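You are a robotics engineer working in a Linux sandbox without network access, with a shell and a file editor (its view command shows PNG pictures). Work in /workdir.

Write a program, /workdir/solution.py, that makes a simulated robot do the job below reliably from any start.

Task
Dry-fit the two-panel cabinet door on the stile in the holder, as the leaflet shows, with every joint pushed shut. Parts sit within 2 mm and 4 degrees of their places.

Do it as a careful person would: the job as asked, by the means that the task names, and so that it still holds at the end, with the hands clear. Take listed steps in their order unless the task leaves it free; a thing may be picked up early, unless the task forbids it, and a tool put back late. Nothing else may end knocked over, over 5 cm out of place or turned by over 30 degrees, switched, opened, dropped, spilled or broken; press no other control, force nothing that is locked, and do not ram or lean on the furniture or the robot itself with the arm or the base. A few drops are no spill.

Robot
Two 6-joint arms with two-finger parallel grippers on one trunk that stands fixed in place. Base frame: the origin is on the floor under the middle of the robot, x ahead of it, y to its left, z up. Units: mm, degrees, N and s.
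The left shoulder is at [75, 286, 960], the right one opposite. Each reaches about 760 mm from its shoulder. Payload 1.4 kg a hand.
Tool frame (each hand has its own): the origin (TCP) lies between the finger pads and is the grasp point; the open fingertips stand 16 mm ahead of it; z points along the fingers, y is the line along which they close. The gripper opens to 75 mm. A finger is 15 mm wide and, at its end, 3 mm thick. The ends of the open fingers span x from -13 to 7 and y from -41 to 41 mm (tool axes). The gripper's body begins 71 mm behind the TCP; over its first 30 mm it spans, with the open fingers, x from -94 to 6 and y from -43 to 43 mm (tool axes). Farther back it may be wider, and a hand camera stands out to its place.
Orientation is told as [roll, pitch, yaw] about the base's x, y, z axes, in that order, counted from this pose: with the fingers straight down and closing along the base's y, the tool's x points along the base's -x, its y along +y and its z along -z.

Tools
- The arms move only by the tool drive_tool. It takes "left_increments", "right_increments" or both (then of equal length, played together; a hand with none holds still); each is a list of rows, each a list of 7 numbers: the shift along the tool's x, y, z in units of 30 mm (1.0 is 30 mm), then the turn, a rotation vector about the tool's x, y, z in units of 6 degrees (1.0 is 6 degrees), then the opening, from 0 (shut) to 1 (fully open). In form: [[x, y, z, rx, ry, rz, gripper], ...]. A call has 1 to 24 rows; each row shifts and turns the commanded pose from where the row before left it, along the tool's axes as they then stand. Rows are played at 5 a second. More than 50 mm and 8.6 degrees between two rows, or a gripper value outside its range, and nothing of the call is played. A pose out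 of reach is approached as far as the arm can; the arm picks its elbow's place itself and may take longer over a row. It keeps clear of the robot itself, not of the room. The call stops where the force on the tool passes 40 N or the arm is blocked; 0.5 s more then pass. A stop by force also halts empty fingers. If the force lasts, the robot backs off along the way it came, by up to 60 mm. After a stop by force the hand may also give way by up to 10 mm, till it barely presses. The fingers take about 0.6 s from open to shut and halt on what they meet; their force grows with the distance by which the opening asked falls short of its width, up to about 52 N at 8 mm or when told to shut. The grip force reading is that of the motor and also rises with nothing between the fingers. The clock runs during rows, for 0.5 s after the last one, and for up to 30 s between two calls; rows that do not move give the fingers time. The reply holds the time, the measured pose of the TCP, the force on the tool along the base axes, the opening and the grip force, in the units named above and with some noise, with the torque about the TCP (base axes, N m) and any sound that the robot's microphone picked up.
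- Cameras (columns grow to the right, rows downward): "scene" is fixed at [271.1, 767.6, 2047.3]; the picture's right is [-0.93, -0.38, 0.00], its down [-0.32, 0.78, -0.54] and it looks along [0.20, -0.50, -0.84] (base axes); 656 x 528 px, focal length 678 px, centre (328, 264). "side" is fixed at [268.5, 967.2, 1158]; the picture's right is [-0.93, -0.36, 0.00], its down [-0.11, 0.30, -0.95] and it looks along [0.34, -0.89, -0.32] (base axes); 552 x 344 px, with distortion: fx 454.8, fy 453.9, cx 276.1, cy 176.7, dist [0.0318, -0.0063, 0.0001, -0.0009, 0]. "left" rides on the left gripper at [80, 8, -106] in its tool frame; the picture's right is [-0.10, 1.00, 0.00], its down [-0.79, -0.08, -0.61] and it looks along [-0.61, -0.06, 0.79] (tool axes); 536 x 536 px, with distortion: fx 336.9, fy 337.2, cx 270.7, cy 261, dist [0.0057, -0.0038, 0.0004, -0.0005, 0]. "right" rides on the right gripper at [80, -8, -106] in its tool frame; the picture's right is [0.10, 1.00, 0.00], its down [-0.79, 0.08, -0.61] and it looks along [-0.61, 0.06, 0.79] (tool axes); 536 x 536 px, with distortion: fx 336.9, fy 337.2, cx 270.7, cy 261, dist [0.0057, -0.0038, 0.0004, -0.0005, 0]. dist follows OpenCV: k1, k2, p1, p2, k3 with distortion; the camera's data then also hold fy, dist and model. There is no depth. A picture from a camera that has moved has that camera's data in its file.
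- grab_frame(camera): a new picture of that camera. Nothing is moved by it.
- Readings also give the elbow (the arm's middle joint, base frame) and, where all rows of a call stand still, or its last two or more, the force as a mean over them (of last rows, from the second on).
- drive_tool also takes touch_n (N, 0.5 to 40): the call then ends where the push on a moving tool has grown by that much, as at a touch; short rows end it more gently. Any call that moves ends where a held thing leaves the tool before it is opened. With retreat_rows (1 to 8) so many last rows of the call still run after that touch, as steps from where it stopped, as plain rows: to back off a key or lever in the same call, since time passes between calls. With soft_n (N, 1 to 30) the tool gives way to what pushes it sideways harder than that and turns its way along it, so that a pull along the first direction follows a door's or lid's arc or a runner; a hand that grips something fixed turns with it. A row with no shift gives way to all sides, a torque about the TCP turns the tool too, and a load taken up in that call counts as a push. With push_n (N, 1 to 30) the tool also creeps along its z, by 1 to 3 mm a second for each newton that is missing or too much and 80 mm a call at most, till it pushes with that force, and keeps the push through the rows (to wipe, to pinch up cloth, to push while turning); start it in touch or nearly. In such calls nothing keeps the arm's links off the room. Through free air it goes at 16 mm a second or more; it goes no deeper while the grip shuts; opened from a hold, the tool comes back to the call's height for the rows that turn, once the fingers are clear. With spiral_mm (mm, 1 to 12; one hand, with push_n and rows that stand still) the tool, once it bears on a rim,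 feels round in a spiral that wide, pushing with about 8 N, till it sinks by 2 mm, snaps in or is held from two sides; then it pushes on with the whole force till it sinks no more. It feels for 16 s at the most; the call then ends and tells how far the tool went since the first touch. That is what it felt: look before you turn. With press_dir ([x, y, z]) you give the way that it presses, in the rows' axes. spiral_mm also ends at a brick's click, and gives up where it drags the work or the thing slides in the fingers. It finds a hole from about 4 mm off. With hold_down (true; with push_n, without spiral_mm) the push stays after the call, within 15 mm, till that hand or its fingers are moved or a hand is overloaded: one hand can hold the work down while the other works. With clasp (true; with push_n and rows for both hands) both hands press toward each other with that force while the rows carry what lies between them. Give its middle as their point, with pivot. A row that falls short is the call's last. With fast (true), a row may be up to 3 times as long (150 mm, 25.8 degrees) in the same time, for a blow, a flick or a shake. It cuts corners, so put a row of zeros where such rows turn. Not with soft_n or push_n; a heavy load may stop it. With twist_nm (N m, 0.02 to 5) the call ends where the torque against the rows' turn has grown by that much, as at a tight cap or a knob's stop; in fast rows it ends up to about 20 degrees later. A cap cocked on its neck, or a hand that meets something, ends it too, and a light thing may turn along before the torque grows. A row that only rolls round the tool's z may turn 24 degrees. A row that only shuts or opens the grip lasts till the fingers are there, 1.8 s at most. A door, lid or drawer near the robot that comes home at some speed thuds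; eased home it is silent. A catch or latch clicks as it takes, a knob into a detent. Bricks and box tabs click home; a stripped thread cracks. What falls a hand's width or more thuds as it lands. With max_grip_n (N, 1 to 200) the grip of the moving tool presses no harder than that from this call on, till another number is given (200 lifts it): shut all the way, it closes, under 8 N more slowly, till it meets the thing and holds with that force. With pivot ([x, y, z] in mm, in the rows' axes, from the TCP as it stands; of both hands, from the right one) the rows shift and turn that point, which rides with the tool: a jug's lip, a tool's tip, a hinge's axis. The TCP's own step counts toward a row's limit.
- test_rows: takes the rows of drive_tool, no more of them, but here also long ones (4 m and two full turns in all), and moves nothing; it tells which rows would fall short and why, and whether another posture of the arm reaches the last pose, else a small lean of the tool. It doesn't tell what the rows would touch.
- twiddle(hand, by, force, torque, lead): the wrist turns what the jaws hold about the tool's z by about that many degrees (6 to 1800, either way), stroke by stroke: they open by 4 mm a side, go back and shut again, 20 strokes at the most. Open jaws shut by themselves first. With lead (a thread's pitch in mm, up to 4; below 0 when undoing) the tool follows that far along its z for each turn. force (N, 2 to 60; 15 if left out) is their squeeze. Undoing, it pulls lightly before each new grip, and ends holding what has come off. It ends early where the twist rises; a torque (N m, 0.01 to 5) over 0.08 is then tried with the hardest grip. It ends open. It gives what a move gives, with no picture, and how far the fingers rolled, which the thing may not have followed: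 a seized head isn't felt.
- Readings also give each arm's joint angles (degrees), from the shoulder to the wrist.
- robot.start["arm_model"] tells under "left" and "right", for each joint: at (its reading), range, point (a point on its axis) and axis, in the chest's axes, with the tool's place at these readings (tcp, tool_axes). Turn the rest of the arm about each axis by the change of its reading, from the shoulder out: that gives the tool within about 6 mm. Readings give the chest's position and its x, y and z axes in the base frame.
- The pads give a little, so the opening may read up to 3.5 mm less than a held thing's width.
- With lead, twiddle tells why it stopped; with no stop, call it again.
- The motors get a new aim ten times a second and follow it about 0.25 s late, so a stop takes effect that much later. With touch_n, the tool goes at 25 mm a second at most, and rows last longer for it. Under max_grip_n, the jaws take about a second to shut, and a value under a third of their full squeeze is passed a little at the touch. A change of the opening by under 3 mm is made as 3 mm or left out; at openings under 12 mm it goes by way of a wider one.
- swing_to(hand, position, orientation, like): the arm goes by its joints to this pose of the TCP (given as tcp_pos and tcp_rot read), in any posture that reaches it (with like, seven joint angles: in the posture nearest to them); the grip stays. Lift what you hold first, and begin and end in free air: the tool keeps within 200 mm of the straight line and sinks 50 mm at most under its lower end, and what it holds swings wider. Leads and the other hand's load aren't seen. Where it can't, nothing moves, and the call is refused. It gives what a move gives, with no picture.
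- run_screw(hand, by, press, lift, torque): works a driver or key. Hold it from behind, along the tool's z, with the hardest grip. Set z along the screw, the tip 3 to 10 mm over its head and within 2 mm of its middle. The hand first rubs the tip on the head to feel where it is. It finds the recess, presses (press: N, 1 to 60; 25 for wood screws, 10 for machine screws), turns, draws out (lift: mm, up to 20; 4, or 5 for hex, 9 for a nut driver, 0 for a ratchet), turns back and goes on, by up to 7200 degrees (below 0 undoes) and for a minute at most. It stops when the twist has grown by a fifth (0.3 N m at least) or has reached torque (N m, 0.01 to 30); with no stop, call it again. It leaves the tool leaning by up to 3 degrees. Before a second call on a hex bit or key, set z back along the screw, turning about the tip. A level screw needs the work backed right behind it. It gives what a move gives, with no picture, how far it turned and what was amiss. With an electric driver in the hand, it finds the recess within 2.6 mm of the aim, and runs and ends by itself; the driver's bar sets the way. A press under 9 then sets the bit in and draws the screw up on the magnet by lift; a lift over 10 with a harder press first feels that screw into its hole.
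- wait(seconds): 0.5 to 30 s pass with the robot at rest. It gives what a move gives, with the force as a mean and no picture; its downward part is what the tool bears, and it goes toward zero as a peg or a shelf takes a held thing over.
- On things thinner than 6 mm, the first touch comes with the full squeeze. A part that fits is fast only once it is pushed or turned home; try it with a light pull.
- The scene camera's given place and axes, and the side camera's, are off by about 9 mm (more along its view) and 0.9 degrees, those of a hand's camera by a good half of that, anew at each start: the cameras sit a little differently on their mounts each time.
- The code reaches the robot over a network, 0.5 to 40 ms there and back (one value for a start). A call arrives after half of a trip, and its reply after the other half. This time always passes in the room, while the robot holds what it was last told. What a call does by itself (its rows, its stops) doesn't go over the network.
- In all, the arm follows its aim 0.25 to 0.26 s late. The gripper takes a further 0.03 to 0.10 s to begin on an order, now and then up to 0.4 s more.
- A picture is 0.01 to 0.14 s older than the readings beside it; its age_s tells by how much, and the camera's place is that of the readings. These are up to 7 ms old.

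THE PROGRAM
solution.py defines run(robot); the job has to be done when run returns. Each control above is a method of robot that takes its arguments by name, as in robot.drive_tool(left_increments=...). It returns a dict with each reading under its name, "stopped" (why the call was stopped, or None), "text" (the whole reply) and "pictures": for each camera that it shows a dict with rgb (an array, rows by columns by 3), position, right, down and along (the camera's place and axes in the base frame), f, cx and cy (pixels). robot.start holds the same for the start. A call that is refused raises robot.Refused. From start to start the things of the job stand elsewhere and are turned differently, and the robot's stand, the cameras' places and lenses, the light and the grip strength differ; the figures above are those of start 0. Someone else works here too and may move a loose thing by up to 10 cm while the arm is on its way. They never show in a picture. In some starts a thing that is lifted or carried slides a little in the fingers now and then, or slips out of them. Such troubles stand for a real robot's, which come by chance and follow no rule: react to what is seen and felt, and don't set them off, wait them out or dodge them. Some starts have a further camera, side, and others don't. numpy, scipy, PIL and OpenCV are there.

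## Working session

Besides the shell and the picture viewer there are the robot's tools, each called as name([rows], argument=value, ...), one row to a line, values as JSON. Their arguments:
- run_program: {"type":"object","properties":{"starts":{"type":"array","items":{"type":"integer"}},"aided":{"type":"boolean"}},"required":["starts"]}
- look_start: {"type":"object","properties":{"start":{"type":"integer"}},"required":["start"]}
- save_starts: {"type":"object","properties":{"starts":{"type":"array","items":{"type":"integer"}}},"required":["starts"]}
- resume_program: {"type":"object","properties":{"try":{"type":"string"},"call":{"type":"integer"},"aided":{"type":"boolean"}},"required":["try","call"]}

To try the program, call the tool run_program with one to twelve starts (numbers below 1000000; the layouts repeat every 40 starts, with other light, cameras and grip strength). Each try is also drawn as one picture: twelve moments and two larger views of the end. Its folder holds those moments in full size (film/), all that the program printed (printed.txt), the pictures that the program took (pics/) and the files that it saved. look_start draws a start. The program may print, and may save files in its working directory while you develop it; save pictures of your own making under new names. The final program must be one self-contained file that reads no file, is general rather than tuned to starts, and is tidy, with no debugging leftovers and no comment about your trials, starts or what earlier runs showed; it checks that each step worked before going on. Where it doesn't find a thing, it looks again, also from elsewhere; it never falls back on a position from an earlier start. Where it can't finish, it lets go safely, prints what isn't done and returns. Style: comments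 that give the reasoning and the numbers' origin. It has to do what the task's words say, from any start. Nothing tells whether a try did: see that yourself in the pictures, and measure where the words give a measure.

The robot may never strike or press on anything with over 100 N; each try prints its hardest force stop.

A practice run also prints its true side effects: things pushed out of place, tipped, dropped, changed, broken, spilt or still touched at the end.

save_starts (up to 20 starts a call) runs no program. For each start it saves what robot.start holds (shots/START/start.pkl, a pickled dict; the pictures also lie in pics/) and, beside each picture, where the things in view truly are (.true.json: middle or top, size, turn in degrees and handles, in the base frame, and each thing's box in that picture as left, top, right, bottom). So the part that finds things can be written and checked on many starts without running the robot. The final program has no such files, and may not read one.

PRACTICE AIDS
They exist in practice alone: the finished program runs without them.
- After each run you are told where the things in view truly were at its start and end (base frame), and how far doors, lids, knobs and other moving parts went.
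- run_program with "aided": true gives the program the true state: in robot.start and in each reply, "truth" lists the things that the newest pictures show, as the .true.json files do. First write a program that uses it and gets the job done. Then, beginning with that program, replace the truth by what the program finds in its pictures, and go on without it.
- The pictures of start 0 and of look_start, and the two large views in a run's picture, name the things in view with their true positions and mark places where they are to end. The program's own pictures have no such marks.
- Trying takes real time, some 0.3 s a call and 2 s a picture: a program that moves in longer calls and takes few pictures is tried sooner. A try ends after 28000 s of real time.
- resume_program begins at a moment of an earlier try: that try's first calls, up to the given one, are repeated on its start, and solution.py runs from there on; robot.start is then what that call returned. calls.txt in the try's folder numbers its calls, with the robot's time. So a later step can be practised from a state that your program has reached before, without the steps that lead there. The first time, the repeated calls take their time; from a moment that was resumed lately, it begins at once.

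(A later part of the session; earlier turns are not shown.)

```bash
cd /workdir; cat src/k_finding.py
```

```text
# ---------------------------------------------------------------------------
# Finding things anywhere on the bench
# ---------------------------------------------------------------------------

BENCH = np.array([(-275, -640), (400, 640)])        # the bench top, measured from the holder
WORKTOP = np.array([(-275, -620), (270, 620)])      # that part of it where an arm can get at things
REACHED = np.array([(-175, -250), (175, 250)])      # where a holder can be, measured from MIDDLE
SURE, LIKELY = 0.55, 0.38                           # true finds have a merit of 0.5 to 0.9
MOUNTING = np.array([9, 9, 15, 0.9, 0.9, 0.9])      # how far the scene camera is off its data
GROOVE_SHADE = 0.9                                  # grooves show darker than this, grain lighter
UNKNOWN = 0.35                                      # the share of any colour where nothing is seen


def ramp(value, low, high):
    return np.clip((value - low) / (high - low), 0, 1)


def materials(view, centre):
    """How much each pixel looks like each material. The grey bench sets the white balance."""
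    rgb = cv2.GaussianBlur(view.rgb.astype(np.float32), (0, 0), 1.0) + 1
    spots = np.column_stack(grid(range(-200, 300, 10), range(-560, 561, 10), [TABLE])) + (*centre, 0)
    u, v = view.project(spots[view.shows(spots)]).astype(int).T
    samples = rgb[v, u][np.argsort(rgb[v, u].sum(1))]
    clipped = ramp(rgb.max(2), 225, 250)                # overexposed wood turns white
    rgb /= np.median(samples[len(samples) // 10:len(samples) * 6 // 10], axis=0)
    light, (r, g, b) = rgb.mean(2), np.moveaxis(rgb / rgb.sum(2, keepdims=True), 2, 0)
    # Against the bench, r - b is 0.06 to 0.2 for wood and over 0.26 for the stained panels.
    orange, red = ramp(r - b, 0.21, 0.27), ramp(r - g, 0.32, 0.4)
    wood = ramp(r - b + 0.05 * clipped, 0.035, 0.075) * (1 - orange)
    return {"wood": wood * ramp(light, 1.1, 1.9),
            "beech": ramp(r - b + 0.05 * clipped, 0.06, 0.1) * ramp(light, 1.3, 2.0),
            "brown": wood * (1 - ramp(light, 1.9, 2.4)), "orange": orange * (1 - red),
            "white": (1 - ramp(r - b, 0.1, 0.16)) * ramp(light, 1.6, 2.4)}


def sample(view, image, points):
    """The image's values where the points are seen (... x n x 3)."""
    uv = view.project(points.astype(np.float32)).astype(np.float32).reshape(-1, points.shape[-2], 2)
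    values = [cv2.remap(image, uv[at:at + 30000], None, cv2.INTER_NEAREST, borderValue=UNKNOWN)
              for at in range(0, len(uv), 30000)]
    return np.concatenate(values).reshape(points.shape[:-1])


def carried(group, motion):
    """Copies of a group of bodies, moved; the first carries the others."""
    copies = [copy.copy(body) for body in group]
    for body in copies:
        body.T, body.carrier = motion @ body.T, None if body is copies[0] else copies[0]
    return copies


def surface(body):
    """Points spread over a body's top, or over its face if it is a sheet."""
    points = np.column_stack(grid(*[np.linspace(-0.75, 0.75, 3 + int(h / 60)) * h
                                    for h in body.shape.half])) + body.shape.middle
    if body.shape is LEAFLET:
        points[:, 1] = 0.57 * points[:, 2] - 96
    points = apply(body.T, points)
    if body.shape is not LEAFLET and body.carrier is None:
        points[:, 2] = apply(body.T, body.shape.hulls[0])[:, 2].max()
    elif body.carrier:
        points = points[points[:, 2] > points[:, 2].mean() + 1]
    return np.unique(points.round(), axis=0)


class Search:
    """Looks through one picture. What known bodies cover counts neither for nor against a find."""

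    def __init__(self, cell, view):
        self.cell, self.view = cell, view
        self.colours = materials(view, cell.centre)

    def uncovered(self, but=()):
        covered = np.zeros(self.view.rgb.shape[:2], np.uint8)
        for body in self.cell.bodies + self.view.screens:
            for hull in body.shape.hulls if body not in but else ():
                points = apply(body.T, hull)
                if (apply(inv(self.view.T), points)[:, 2] > 5).all():
                    cv2.fillConvexPoly(covered, cv2.convexHull(
                        self.view.project(points).round().astype(np.int32)), 1)
        return {name: np.where(covered, UNKNOWN, image) for name, image in self.colours.items()}

    def filling(self, colours, group, places):
        """How well the bodies' own colours fill them, with the group shifted to each place."""
        return np.mean([sample(self.view, colours[body.shape.colour], surface(body) + places[:, None])
                        .mean(1) for body in group], 0)

    def guesses(self, colours, group, count):
        """The likeliest places for a group: its colours lie inside its outline, and not outside."""
        view, found, kept = copy.copy(self.view), [], []
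        view.screens, size = [], norm(group[0].shape.half[:2] if group[0].shape is LEAFLET
                                      else group[0].shape.half)
        step = np.clip(size / 12, 3, 12)
        area = self.cell.centre + {HOLDER: REACHED, LEAFLET: BENCH}.get(group[0].shape, WORKTOP)
        places = np.column_stack(grid(*(np.arange(*ends, step) for ends in area.T), [0]))
        middle = sample(view, cv2.dilate(colours[group[-1].shape.colour], np.ones((9, 9))),
                        (places + group[0].T[:3, 3] + Z * group[0].shape.middle[2])[:, None])
        places = places[(middle[:, 0] >= UNKNOWN) | (len(group) > 1)]
        eye, sight = view.T[:3, 3], view.T[:3, 2]
        ahead = (eye + sight * (TABLE - eye[2]) / min(sight[2], -0.3)) * (1, 1, 0)
        lopsided = norm(sum(body.T[:2, 3] for body in group)) > 12      # a tray that is partly empty
        for yaw in np.arange(-180, 180 * lopsided, min(step / size / DEG, 15)) if len(places) else ():
            turned = carried(group, pose(rz(yaw)))
            filled = self.filling(colours, turned, places)
            index = np.argsort(-filled)[:1500]
            near, score = places[index], filled[index] / 2
            probe = carried(turned, shift(*ahead))
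            for body in probe:
                edges = Edges(view, body, probe)
                index = np.flatnonzero(edges.outline)
                index = index[::len(index) // 36 + 1]
                for sign in (1, -1) if len(index) else ():
                    points = edges.P[index] - ahead - sign * 0.75 * step * unit(edges.rate[index])
                    score += sign / len(probe) * sample(view, colours[body.shape.colour],
                                                        points + near[:, None]).mean(1)
            found += [(score[i], *near[i, :2], yaw) for i in np.argsort(-score)[:60]]
        for _, x, y, yaw in sorted(found, reverse=True):
            if len(kept) < count and all(np.hypot(x - a, y - b) + abs(np.sin((yaw - c) * DEG)) * size
                                         > 2 * step for a, b, c in kept):
                kept.append((x, y, yaw))
                yield carried(group, pose(rz(yaw), (x, y, 0)))

    def likeness(self, colours, group):
        """Near 1 if a group's colours fill it and, for a loose part, do not go on past its ends."""
        lead, spill = group[0], 0
        if isinstance(lead, Part):
            line = np.outer((8, 14, 20, 26) + lead.shape.half.max(), EYE[lead.shape.half.argmax()])
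            spill = sample(self.view, colours[lead.shape.colour], apply(lead.T, [line, -line])).mean(1)
        return np.sqrt(self.filling(colours, group, 0 * EYE)[0]) * (1 - ramp(np.max(spill), 0.6, 1) / 3)

    def merit(self, group, colours, mm=6):
        """Fits a group to the picture; near 1 if all its edges and its colours are there."""
        lead = group[0]
        # Until the holder is found, the camera's own error goes into the bench's height and tilt.
        level = [mm / 6, 0.3, 0.3] if self.cell.holder else [12, 1.5, 1.5]
        freedom = Freedom(group, pose(EYE, lead.T[:3, 3]),
                          [mm, mm, *level, min(mm, 9) / norm(lead.shape.half) / DEG])
        scene = list(dict.fromkeys(self.cell.bodies + group))
        share, length = Fit([self.view], group, scene, [freedom], mm).support()
        return share * length / (length + 2) * self.likeness(colours, group)

    def gone(self, group):
        """Whether a group should show in the picture, and does not."""
        points, eye = surface(group[0]), self.view.T[:3, 3]
        others = [body for body in self.cell.bodies if body not in group] + self.view.screens
        if (self.view.shows(points) & (first_hit(eye, points, others) > 1)).mean() < 0.6:
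            return False
        before = [body.T for body in group]
        merit = self.merit(group, self.uncovered(group), 5 if group[0].examined else 12)
        moved = norm(before[0][:3, 3] - group[0].T[:3, 3])
        if merit < 0.5 or moved > 4: say('still', group[0].name, '%.2f' % merit, moved.round())
        if group[0].examined and moved < 8:     # what the hands' cameras told is more exact
            for body, T in zip(group, before):
                body.T = T
        else:
            group[0].examined = False
        return merit < 0.75 * LIKELY

    def best(self, group):
        """The merit of the group's likeliest place, in any of its stances, and a copy of it there."""
        colours, cell = self.uncovered(), self.cell
        lead = group[0]
        rivals = [(self.merit(guess, colours, max(6, norm(lead.shape.half) / 12)), guess)
                  for stance in stances(group)
                  for guess in self.guesses(colours, stance, 4 if cell.holder else 12)]
        rivals = [(merit, guess) for merit, guess in rivals if not overlaps(core(guess[0]), cell.bodies) and (
            not isinstance(lead, Part) or abs(at_rest(cell, guess[0]) - guess[0].T)[2, 3] < 7)]
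        # A part may also be in the seat that is next to be filled, or have dropped back into its tray.
        places = [(seat.T, None) for seat in cell.open_seats()[:1] if seat.kind.shape is lead.shape]
        if isinstance(lead, Part) and lead.home and lead.home[0] in cell.bodies:
            places.append((lead.home[0].T @ lead.home[1], lead.home[0]))
        for T, tray in places:
            guess = [Body(lead.name, lead.shape, T, tray)]
            if not overlaps(core(guess[0]), [body for body in cell.bodies if body.shape is lead.shape]):
                rivals.append((self.merit(guess, self.uncovered([tray, cell.holder]), 1.5), guess))
        # A find that a close look has not borne out is trusted less the next time.
        rivals = [(merit - 0.12 * sum(name == lead.name and norm(place - guess[0].T[:3, 3]) < 30
                                      for name, place in cell.mirages), guess) for merit, guess in rivals]
        merit, found = max(rivals, key=lambda rival: rival[0], default=(0, None))
        say('find', group[0].name, '%.2f' % merit, found and log6(found[0].T))
        return merit, found


def find(cell, group, pictures, allowance=0.0):
    """Goes through the pictures until one shows the group for sure; else the best find must do.

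    Returns the view in which it was found, or None.
    """
    best, found, view = LIKELY - allowance, [], None
    for search in pictures:
        merit, guess = search.best(group)
        if merit > best:
            best, found, view = merit, guess, search.view
        if best > SURE - allowance:
            break
    if found:
        for body, twin in zip(group, found):
            body.T = twin.T
        group[0].carrier = found[0].carrier
        cell.bodies += group
        cell.missing[:] = [other for other in cell.missing if other[0] is not group[0]]
    return view


def stances(group):
    """The ways in which a group can rest, each placed at the origin.

    A stile may also be on the holder's plate, or have toppled onto its blocks.
    """
    lead = group[0]
    if not isinstance(lead, Part):
        return [carried(group, shift(z=lead.T[2, 3]) @ inv(lead.T))]
    ways = [(rx(90), 0), (EYE, 0)] + {STILE: [(rx(90), PLATE), (EYE, PLATE), (rx(90), PLATE + BLOCKS)],
                                      PANEL: []}.get(lead.shape, [(ry(90), 0)])
    return [[Body(lead.name, lead.shape, pose(R, Z * (TABLE + up + np.abs(R[2]) @ lead.shape.half)))]
            for R, up in ways]


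def core(body):
    axis = body.shape.half.argmax()
    return apply(body.T, body.shape.middle
                 + np.outer(np.linspace(-0.8, 0.8, 20), EYE[axis] * body.shape.half))


def at_rest(cell, body):
    """The body's pose when it is set down on the bench, or on the holder if it is over that."""
    along, across, _ = np.abs(apply(inv(cell.holder.T), core(body))).T
    height = TABLE + PLATE * ((along < HOLDER.half[0]) & (across < HOLDER.half[1])).any()
    if abs(body.T[2, 1]) > 0.7 and ((np.abs(along - 110) < 30) & (across < 34)).any():
        height += BLOCKS                # lying flat, it does not fit between them
    return shift(z=height + np.abs(body.T[2, :3]) @ body.shape.half - body.T[2, 3]) @ body.T


def scene_view(cell):
    """A picture from the scene camera, which is first set right against what is well known."""
    for arm in cell.arms:
        cell.park(arm)
    view = cell.picture("scene")
    known = [body for body in cell.bodies if (body.carrier or body).examined]
    share = 1.0 if cell.scene is None else 0.5
    view.T = view.T if cell.scene is None else cell.scene
    if known:
        fit = Fit([view], known, cell.bodies, [Freedom([view], view.T, share * MOUNTING)], 25 * share)
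        if fit.support()[0] < 0.4:
            fit.place(0 * fit.x)
        cell.scene = view.T
    return view


def searches(cell):
    """One picture after the other: the hands' cameras look where the scene camera is not enough."""
    yield Search(cell, scene_view(cell))
    for x, y in ((110, 0), (-90, 0), (-90, 300), (200, 300), (-90, -330), (150, -330)):
        arm = cell.right if y < 0 else cell.left
        with contextlib.suppress(Setback):
            cell.park(arm.other)
            calibrate(cell, arm)
            points = (*cell.centre, TABLE) + corners((x - 90, y - 130, 0), (x + 90, y + 130, 0))
            cell.watch(arm, points, dips=(40, 52, 64), ranges=(340, 420, 500))
            views = [cell.view(arm)]
            if cell.holder:
                cell.look([arm], views=views)
            yield Search(cell, views[0])


def survey(cell):
    """Checks that everything is still where it was, searches for what is not, and examines that."""
    def needed(group):
        return group[-1].shape not in (BLOCK, STAND) or group[0] in cell.displaced

    def size(body):
        return norm(body.shape.half)

    for _ in range(3):
        pictures, = itertools.tee(searches(cell), 1)    # each copy of this begins at the first one
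        first = next(copy.copy(pictures))
        for body in cell.leaders():
            if first.gone(cell.group(body)):
                cell.lose(body)
        # Big things come first, as a small one may look like a piece of a big one.
        for group in sorted(cell.missing, key=lambda group: -size(group[0])):
            find(cell, group, copy.copy(pictures) if needed(group) else [first])
        for arm in cell.arms:
            calibrate(cell, arm)
        for body in sorted(cell.leaders(), key=lambda body: body.T[1, 3]):
            if not body.examined and body.shape is not LEAFLET:
                examine(cell, body)
        lacking = [group[0] for group in cell.missing if needed(group)]
        if not lacking:
            return
    for body in cell.leaders():
        if isinstance(body, Part) and size(body) < max(map(size, lacking)):
            cell.lose(body)
    del cell.mirages[::2]
    raise Setback("not found: " + ", ".join(body.name for body in lacking))


def find_holder(cell):
    """All else is measured from the holder, so an error in its place does no harm."""
    cell.holder, cell.scene, cell.bodies = None, None, []
    holder = Body("holder", HOLDER, shift(z=TABLE + 34.5))
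    view = find(cell, [holder], searches(cell), 0.05)
    if not view:
        raise Setback("the holder is not found")
    # It stands level on the bench; that it seems not to is the camera's error.
    level = pose(rz(log6(holder.T)[5]), (*holder.T[:2, 3], TABLE + 34.5))
    view.T, holder.T = level @ inv(holder.T) @ view.T, level
    Fit([view], [holder], [holder], [on_bench(holder, 30, 3), Freedom([view], view.T, MOUNTING)], 6)
    cell.holder, cell.seats, holder.examined = holder, seats(holder), True
    cell.mirages.append((holder.name, holder.T[:3, 3]))


def calibrate(cell, arm):
    """Learns where the arm's camera and fingers truly are, from five views of the holder."""
    postures = []
    if not arm.mounted:
        cell.park(arm.other)
        cell.find_fingers(arm)
    while cell.holder and len(arm.sightings) < 5:
        cell.park(arm.other)
        if len(postures) == 10:
            raise Setback(f"the {arm.name} camera does not find the holder")
        cell.watch(arm, apply(cell.holder.T, np.outer((-150, -50, 50, 150), X)), fresh=postures,
                   ranges=(190, 260, 340, 420))
        postures.append(arm.q)
        cell.look([arm], [], 30 if arm.sightings else 70)


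def groove_contrast(cell, views, part):
    """Above zero if a part's only groove is on the face where it is thought to be, else below.

    A face's middle is compared with its rims, which works in the shade too, where edges fade.
    """
    half, total = part.shape.half, 0
    along, out = (X, Z) if part.shape is STILE else (Z, X)
    for view, side in itertools.product(views, (1, -1)):
        line = np.outer(np.linspace(-0.85, 0.85, 40), along * half) + side * out * half
        strips = apply(part.T, line + np.outer((-6.8, 6.8, -2, 0, 2), Y)[:, None])
        eye, (a, b) = view.T[:3, 3], view.project(strips[:2])
        seen = np.abs((unit(np.gradient(a, axis=0)) * (b - a)[:, ::-1]) @ (1, -1)) > 7     # pixels wide
        for strip in strips[:2]:
            seen &= (view.shows(strip) & (first_hit(eye, strip, cell.bodies) > 1)
                     & (first_hit(eye, strip, view.screens, 2) > 1))
        if seen.sum() > 10:
            light = np.median(sample(view, view.channels[..., 0], strips[:, seen]), 1)
            total += side * (GROOVE_SHADE - light[2:].min() / light[:2].mean())
            say('groove', part.name, side, seen.sum(), light, '%.2f' % (light[2:].min() / light[:2].mean()))
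    return total


def rivals(cell, part):
    """All the ways in which a part that was seen from afar may truly lie, with their freedoms."""
    axis = part.shape.half.argmax()
    kinds = (NARROW_KIND, WIDE_KIND) if part.name == "rail" else (part.kind,)
    start = part.T
    for kind, roll in itertools.product(kinds, range(0, 360, 30)):
        rolled = start @ pose(turn(axis, roll))
        if roll < 180 or kind in (STILE_KIND, NARROW_KIND):
            part.kind, part.T = kind, rolled
            if roll % 90 == 0:
                part.T = at_rest(cell, part)
                yield cell.resting(part, 5), 1.0
            # It may also be propped up on something, which is less likely.
            part.T = rolled
            yield Freedom([part], rolled, [5, 5, 5, *(3 + 6 * EYE[axis])]), 0.93


def examine(cell, body):
    """A close look from the side shows just how a thing lies, and which face has the grooves."""
    group, postures, single = cell.group(body), [], isinstance(body, Part)
    found, grooved = body.T[:3, 3], 0 * Z       # the way that the groove faces, summed over the views
    arms = sorted(cell.arms, key=lambda arm: -arm.side * (body.T[1, 3] - cell.holder.T[1, 3]))
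    # Seen from above, a groove's lit wall looks like the wood beside it.
    low = (24, 32) if single else (40, 52)
    for arm, dips in ((arms[0], low), (arms[0], (36, 48)), (arms[1], low), (arms[0], (44, 60))):
        cell.park(arm.other)
        try:
            cell.watch(arm, np.vstack([apply(b.T, b.shape.vertices) for b in group]), fresh=postures,
                       across=[body.T[:3, body.shape.half.argmax()] * single], dips=dips,
                       ranges=(220, 280, 350, 420))
        except Setback:
            continue
        postures.append(arm.q)
        views = [cell.view(arm)]
        cell.look([arm], views=views)
        fit = Fit(views, group, cell.bodies, cell.loose(body, 12), 45)
        (share, length), clear = fit.support(), True
        if single:
            results = []
            for freedom, likelihood in rivals(cell, body):
                trial = Fit(views, group, cell.bodies, [freedom], 14)
                results.append((trial.evidence(group) * likelihood, trial.support(), body.kind, body.T))
            evidence, (share, length), body.kind, body.T = max(results, key=lambda result: result[0])
            margin = min(evidence - e for e, _, kind, T in results
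                         if kind is not body.kind or abs(T[:3, 1] @ body.T[:3, 1]) < 0.77)
            clear = margin > 0.02 * evidence + 1
            if body.kind.lopsided:
                out = body.T[:3, 2 if body.shape is STILE else 0]
                grooved = grooved + groove_contrast(cell, views, body) * out
                body.T = body.T if grooved @ out >= 0 else body.T @ TWIST
                clear &= abs(grooved @ out) > 0.06 or dips[0] > 40
            say('   ', 'ev %.0f margin %.1f' % (evidence, margin), body.shape.half)
        search = Search(cell, views[0])
        likeness = search.likeness(search.uncovered(group), group)
        say('examine', body.name, arm.name, 'share %.2f/%d like %.2f' % (share, length, likeness), log6(body.T)); show(views, group, cell.bodies)
        if (share * likeness < (0.6 if single else 0.4)     # the trays are dark, so their edges are faint
                or length < norm(body.shape.half) / 2
                or overlaps(core(body), [other for other in cell.bodies if other not in group])):
            fit.place(0 * fit.x)
        elif clear:
            body.examined = True
            return
    cell.mirages.append((body.name, found))
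    cell.lose(body)
```

```bash
cd /workdir; cat dev/t41.py; cat dev/hook.py | head -150; cat dev/stub.py; cat rs
```

```text
from sim import *
cell=Cell(Fake(0)); cell.missing=[]
for hx,hy in [(497,-110),(497,-10),(547,-110),(547,-10),(547,90),(597,-110),(597,-60),(597,-10),(597,40),(597,90),(647,-60),(647,-10),(647,40),(647,90)]:
    cell.holder=Body('holder',HOLDER,pose(rz(-90),(hx,hy,774.5))); cell.bodies=[cell.holder]; cell.door=[]; cell.seats=seats(cell.holder)
    out=''
    for s in cell.seats[:9]:
        part=Part('rail' if 'rail' in s.name else 'x',s.kind,s.T)
        if s.kind is PANEL_KIND:
            ways=s.ways; out+=f'\n   {s.name:12s}'
            for arm in cell.arms:
                res=[]
                for w in ways:
                    s.ways=[(w[0],w[1],0)]
                    c,_=seat_options(cell,arm,part,s,PANEL_KIND.grasps)
                    if np.isfinite(c.min()): res.append('%d/%d:%.1f'%(w[0],w[1],c.min()))
                out+=f' {arm.name[0]}: {" ".join(res[:4]):52s}'
        s.part=part; cell.bodies.append(part); cell.door.append(part)
    print(hx,hy,out)
"""development logging: overlays of every look, trace of every call"""
from sim import *
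import core
LOG=open('trace.txt','w'); N=[0,0]
def say(*a): print(f'[{N[1]}]',*a,file=LOG,flush=True)
core.say=say
_look=Cell.look
def look(self,arms,freedoms=(),reach=12,views=None,least=SOFT,widths=(1,)):
    t=time.time(); before={b:b.T for b in self.bodies}
    fit=_look(self,arms,freedoms,reach,views,least,widths); N[0]+=1; freedoms=fit.freedoms[:len(freedoms)]
    ims=[]; at=0
    for v in fit.views:
        im=cv2.resize(v.rgb[:,:,::-1],None,fx=3,fy=3,interpolation=cv2.INTER_CUBIC); c=[]
        for e in fit.edges:
            if e.view is not v: continue
            for u,m,w in zip(e.uv,fit.matched[at:],e.weight): cv2.circle(im,(int((u[0]+.5)*3),int((u[1]+.5)*3)),1,(0,255,0) if m>.45*w else (0,0,255),-1)
            at+=len(e.uv)
            if freedoms and e.body is freedoms[0].members[0] and len(e.uv): c=e.uv
        ims.append(cv2.resize(im,None,fx=1/3,fy=1/3,interpolation=cv2.INTER_AREA))
        x,y=np.clip((np.mean(c,0) if len(c) else v.centre)*3-268,0,np.array(im.shape[1::-1])-536).astype(int); ims.append(im[y:y+536,x:x+536])
    mosaic(ims,2,f'L{N[0]:03d}.jpg')
    say(f'look L{N[0]:03d}',[a.name for a in arms],fit.found,'sup %.2f/%d'%fit.support(),*['| %s %.2f/%d'%(f.members[0].name,*fit.support(f.members))+' '+str(f.spread@f.x) for f in freedoms],'cam %.1f/%.1f'%tuple(np.max([norm((f.spread@f.x).reshape(2,3)) for f in fit.freedoms[len(freedoms):]],0)),'%.1fs'%(time.time()-t))
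    return fit
Cell.look=look
class Spy:
    def __init__(s,robot): s.r=robot; s.start=robot.start; s.Refused=robot.Refused; s.truth=None; s.last={}; s.seen={}
    def __getattr__(s,n):
        def f(**k):
            r=getattr(s.r,n)(**k); N[1]+=1
            if n=='grab_frame' and k['camera'] in ('scene','side'):
                if k['camera'] not in s.last: pickle.dump(r['pictures'][k['camera']],open(k['camera']+'.pkl','wb'))
                s.last.update(r['pictures'])
            if r.get('truth'):
                s.truth=r['truth']
                for t in s.truth:
                    if t['name'] in ('tenon block','panel stand'):
                        p=np.r_[t['centre'],t['yaw']]; o=s.seen.setdefault(t['name'],p)
                        if norm(p-o)>2.5: say('MOVED',t['name'],p-o); s.seen[t['name']]=p
            extra=[l for l in r['text'].split('\n') if l and not l.startswith(('clock','left_','right_','chest','left joints','right joints','stops so far'))] if n!='grab_frame' else ''
            if extra: say(n,extra)
            return r
        return f
def true(cell,name):
    return [(t['centre'],t['yaw'],t['tilt']) for t in cell.robot.truth or [] if name in t['name']]
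def show(views,bodies,scene):
    N[0]+=1; mosaic([draw(v,bodies,scene,2,col=(0,0,255)) for v in views],1,f'L{N[0]:03d}.jpg'); say(f'show L{N[0]:03d}')
core.show=show
_survey=core.survey
def survey(cell):
    try: _survey(cell)
    finally:
        if cell.robot.last.get('scene') and cell.scene is not None:
            v=View(cell.robot.last['scene']); v.T=cell.scene; show([v],cell.bodies,cell.bodies)
core.survey=survey
_drive=core.drive_home
def drive_home(cell,seat):
    r=_drive(cell,seat)
    say('true',r,[t for t in true(cell,seat.part.name) if norm(np.array(t[0])-seat.T[:3,3])<45])
    return r
core.drive_home=drive_home
_complete=core.complete
def complete(cell,seat):
    dump(cell,f'state{N[1]:04d}.pkl'); _complete(cell,seat)
core.complete=complete
_regain=core.regain
def regain(cell):
    dump(cell,f'setback{N[1]:04d}.pkl'); _regain(cell)
core.regain=regain
core.true=true
def resume(robot,path,prepare=None,only=99):
    import traceback
    robot=Spy(robot); cell=undump(path,robot)
    for a in cell.arms: a.read(robot.start); a.anchor()
    try:
        todo=cell.open_seats()[:only]
        if prepare: prepare(cell)
        for seat in todo: persist(cell,functools.partial(complete,cell,seat))
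        if only==99: persist(cell,functools.partial(finish,cell))
    except Exception: say(traceback.format_exc()[-1500:]); print('EXC')
    print('calls',N[1])
def go(robot):
    import traceback
    core.print=lambda *a: (say('PRINT',*a), print(*a) if 'setback' not in a[0] else 0)
    t=time.time()
    try: core.run(Spy(robot))
    except Exception: say(traceback.format_exc()[-1500:]); print('EXC')
    print('calls',N[1],'%.0fs'%(time.time()-t))
LAG=open('lag.txt','w')
def log_lag(arm,q,travel): print(arm.name,N[1],'miss',np.round(q-arm.q,2).tolist(),'lag',np.round(arm.aim-arm.q,2).tolist(),'mm %.1f'%norm((arm.tool(q)-arm.tool())[:3,3]),file=LAG,flush=True)
core.log_lag=log_lag
def log_lag(arm,q,travel,kind='move'):
    load=arm.lead(q, Z * arm.held.kind.weight, inv(arm.grasp)[:3, 3]) if arm.held else np.zeros(6)
    print(json.dumps([arm.name,N[1],kind]+[np.round(v,3).tolist() for v in (q,travel,arm.aim,arm.q,load)]),file=LAG,flush=True)
core.log_lag=log_lag
def stand_test(robot):
    import traceback, types
    robot=Spy(robot); cell=Cell(robot)
    core.print=lambda *a: say('PRINT',*a)
    def one():
        for count in range(4):
            if not (cell.left.held or cell.right.held):
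                survey(cell)
                part=min([b for b in cell.bodies if b.shape is PANEL and b.carrier],key=lambda p:min(pick_cost(cell,p),9)+p.T[0,3]/200)
                say('pick cost',pick_cost(cell,part),true(cell,'stand'))
                if pick_cost(cell,part)>.3+.2*count:
                    dump(cell,f'state{N[1]:04d}.pkl'); bring_round(cell,part.carrier); continue
                o=min([(*pick_options(cell,a,part),a) for a in cell.arms],key=lambda o:o[0].min()); i=o[0].argmin()
                take(cell,types.SimpleNamespace(arm=o[2],grasp=part.kind.grasps[i],approach=IN_LINE[0]),part)
            return put_down(cell,cell.left if cell.left.held else cell.right)
    try:
        for arm in cell.arms: arm.anchor()
        persist(cell,functools.partial(find_holder,cell),3); cell.missing+=kit()
        for k in range(2): say('===== panel',k); persist(cell,one,3)
        say('===== back'); dump(cell,f'state{N[1]:04d}.pkl'); persist(cell,functools.partial(put_back,cell),3)
        say('end',true(cell,'stand'))
    except Exception: say(traceback.format_exc()[-1500:]); print('EXC')
    print('calls',N[1])
class Enough(Exception): pass
LIMIT=[99,0]
def regain(cell):
    dump(cell,f'setback{N[1]:04d}.pkl'); LIMIT[1]+=1
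    if LIMIT[1]>=LIMIT[0]: raise Enough()
    _regain(cell)
core.regain=regain
def first(robot,n=1):
    import traceback
    core.print=lambda *a: say('PRINT',*a)
    robot=Spy(robot); cell=Cell(robot)
    try:
        for arm in cell.arms: arm.anchor()
        persist(cell,functools.partial(take_stock,cell),4)
        for seat in cell.seats[:n]: persist(cell,functools.partial(complete,cell,seat))
    except Exception: say(traceback.format_exc()[-1500:]); print('EXC')
    print('calls',N[1])
import os; os.environ['OMP_NUM_THREADS']='1'
import sys; sys.path.insert(0,'/workdir/dev')
import hook
hook.LIMIT[0]=9
def run(robot): hook.go(robot)
#!/bin/bash
# rs RUN STATEFILE ONLY [SETBACKS] : a stub that resumes
printf 'import os; os.environ["OMP_NUM_THREADS"]="1"\nimport sys\nsys.path.insert(0,"/workdir/dev")\nimport hook\nhook.LIMIT[0]=%s\ndef run(robot): hook.resume(robot,"/workdir/runs/%s/%s.pkl",only=%s)\n' ${4:-2} $1 $2 ${3:-99} > /workdir/solution.py
```

```bash
cd /workdir; cp -r src /tmp/src_046; grep -n "jammed" src/*; sed -n 1,99p src/a_geometry.py | grep -n "def " ; sed -n '/^def shift/,/^$/p;/^def about/,/^$/p' src/a_geometry.py; sed -n '/^class Body/,/^$/p' src/b_shapes.py; cat dev/ed.py; cat dev/sim.py | head -70
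```

```text
src/f_parts.py:89:        self.jammed = False             # in its seat, so that it has to come out again
src/f_parts.py:149:        if part.kind is self.kind and not part.jammed and (np.abs(misses[:, :2]) < play).all() and (
src/i_skills.py:13:    arm.other.held, part.carrier, part.examined, part.jammed = None, None, False, False
src/l_job.py:109:        seat.part.jammed = True
src/l_job.py:110:        raise Setback(f"the {seat.name} is jammed")
25:def turn(axis, angle):
37:def rx(angle):
41:def ry(angle):
45:def rz(angle):
49:def pose(R=EYE, p=(0, 0, 0)):
56:def shift(x=0.0, y=0.0, z=0.0):
60:def apply(T, points):
68:def exp6(v):
75:def log6(T):
80:def about(point, R):
85:def norm(v):
89:def unit(v):
93:def angle_between(a, b):
97:def grid(*axes):
def shift(x=0.0, y=0.0, z=0.0):
    return pose(EYE, np.stack(np.broadcast_arrays(x, y, z), -1))

def about(point, R):
    """The motion that turns the room by R about a point."""
    return pose(R, point - R @ point)

class Body:
    def __init__(self, name, shape, T, carrier=None):
        self.name, self.shape, self.T = name, shape, T
        self.examined = False           # whether a hand's camera has seen it where it is now
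        self.carrier = carrier          # the block or stand that it stands in
def sub(path,a,b,n=1):
    path='/workdir/src/'+[f for f in __import__('os').listdir('/workdir/src') if f.startswith(path+'_')][0]
    s=open(path).read(); assert a in s,(path,a); open(path,'w').write(s.replace(a,b) if n==0 else s.replace(a,b,n))
def cut(path,start,end,new):
    """replace from `start` up to (not including) `end` (None: end of file)"""
    path='/workdir/src/'+[f for f in __import__('os').listdir('/workdir/src') if f.startswith(path+'_')][0]
    s=open(path).read(); i=s.index(start); j=s.index(end,i+1) if end else len(s); open(path,'w').write(s[:i]+new+s[j:])
from core import *
HOLD=pickle.load(open('/workdir/dev/holders.pkl','rb'))
class Fake:
    def __init__(s,n): s.start=load(n)
def world(cell,tr,h):
    """bodies from the truth"""
    cell.holder=Body('holder',HOLDER,pose(rz(-90),(h[0],h[1],774.5))); W=dict(stile=[],rail=[],tenon=[],panel=[])
    for t in tr:
        n=t['name']; c=np.array(t['centre'],float); R=rz(t['yaw'])
        if n=='door stile':
            if t['tilt']>45: R=R@rx(90 if np.sin(np.radians(t['yaw']))<0 else -90)
            else: c[2]+=.5
            W['stile'].append(Part('stile',STILE_KIND,pose(R,c)))
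        elif 'rail' in n: W['rail'].append(Part(n,NARROW_KIND if 'narrow' in n else WIDE_KIND,pose(R@rx(90),c)))
        elif n=='beech tenon': W['tenon'].append(Part('tenon',TENON_KIND,pose(R,c)))
        elif n=='door panel': W['panel'].append(Part('panel',PANEL_KIND,pose(R,c)))
        elif n=='tenon block': W['block']=Body('block',BLOCK,pose(R,c))
    if len(W['panel'])==2: W['stand']=Body('stand',STAND,pose(W['panel'][0].T[:3,:3],np.r_[(W['panel'][0].T+W['panel'][1].T)[:2,3]/2,753]))
    cell.bodies=[cell.holder]+W['stile']+W['rail']+W['tenon']+W['panel']+[W[k] for k in('block','stand') if k in W]
    for p in W['tenon']: p.carrier=W.get('block')
    for p in W['panel']: p.carrier=W.get('stand')
    return W

def leaflet(cell,c,yaw):
    sh=Shape().solid(np.array([(x,y,z) for x in(-210,210) for y,z in((-97,-133),(97,-133),(0,133))],float)).done()
    sh.boxes=[(np.array([0,0,z]),np.array([210,97*(133-z+22)/266,22])) for z in np.linspace(-111,111,6)]
    cell.bodies.append(Body('leaflet',sh,pose(rz(yaw),c)))

import core as _c
_named={id(v):k for k,v in vars(_c).items() if isinstance(v,(Shape,Kind))}
def dump(cell,path):
    class P(pickle.Pickler):
        def persistent_id(s,o): return 'robot' if o is cell.robot else _named.get(id(o))
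    with open(path,'wb') as f: P(f).dump(cell)
def undump(path,robot=None):
    class U(pickle.Unpickler):
        def persistent_load(s,k): return robot if k=='robot' else getattr(_c,k)
    cell=U(open(path,'rb')).load()
    for a,b in zip(cell.seats,seats(cell.holder) if cell.holder else ()): a.ways=b.ways
    for k,v in vars(Cell(Fake(0))).items(): vars(cell).setdefault(k,v)
    return cell
```

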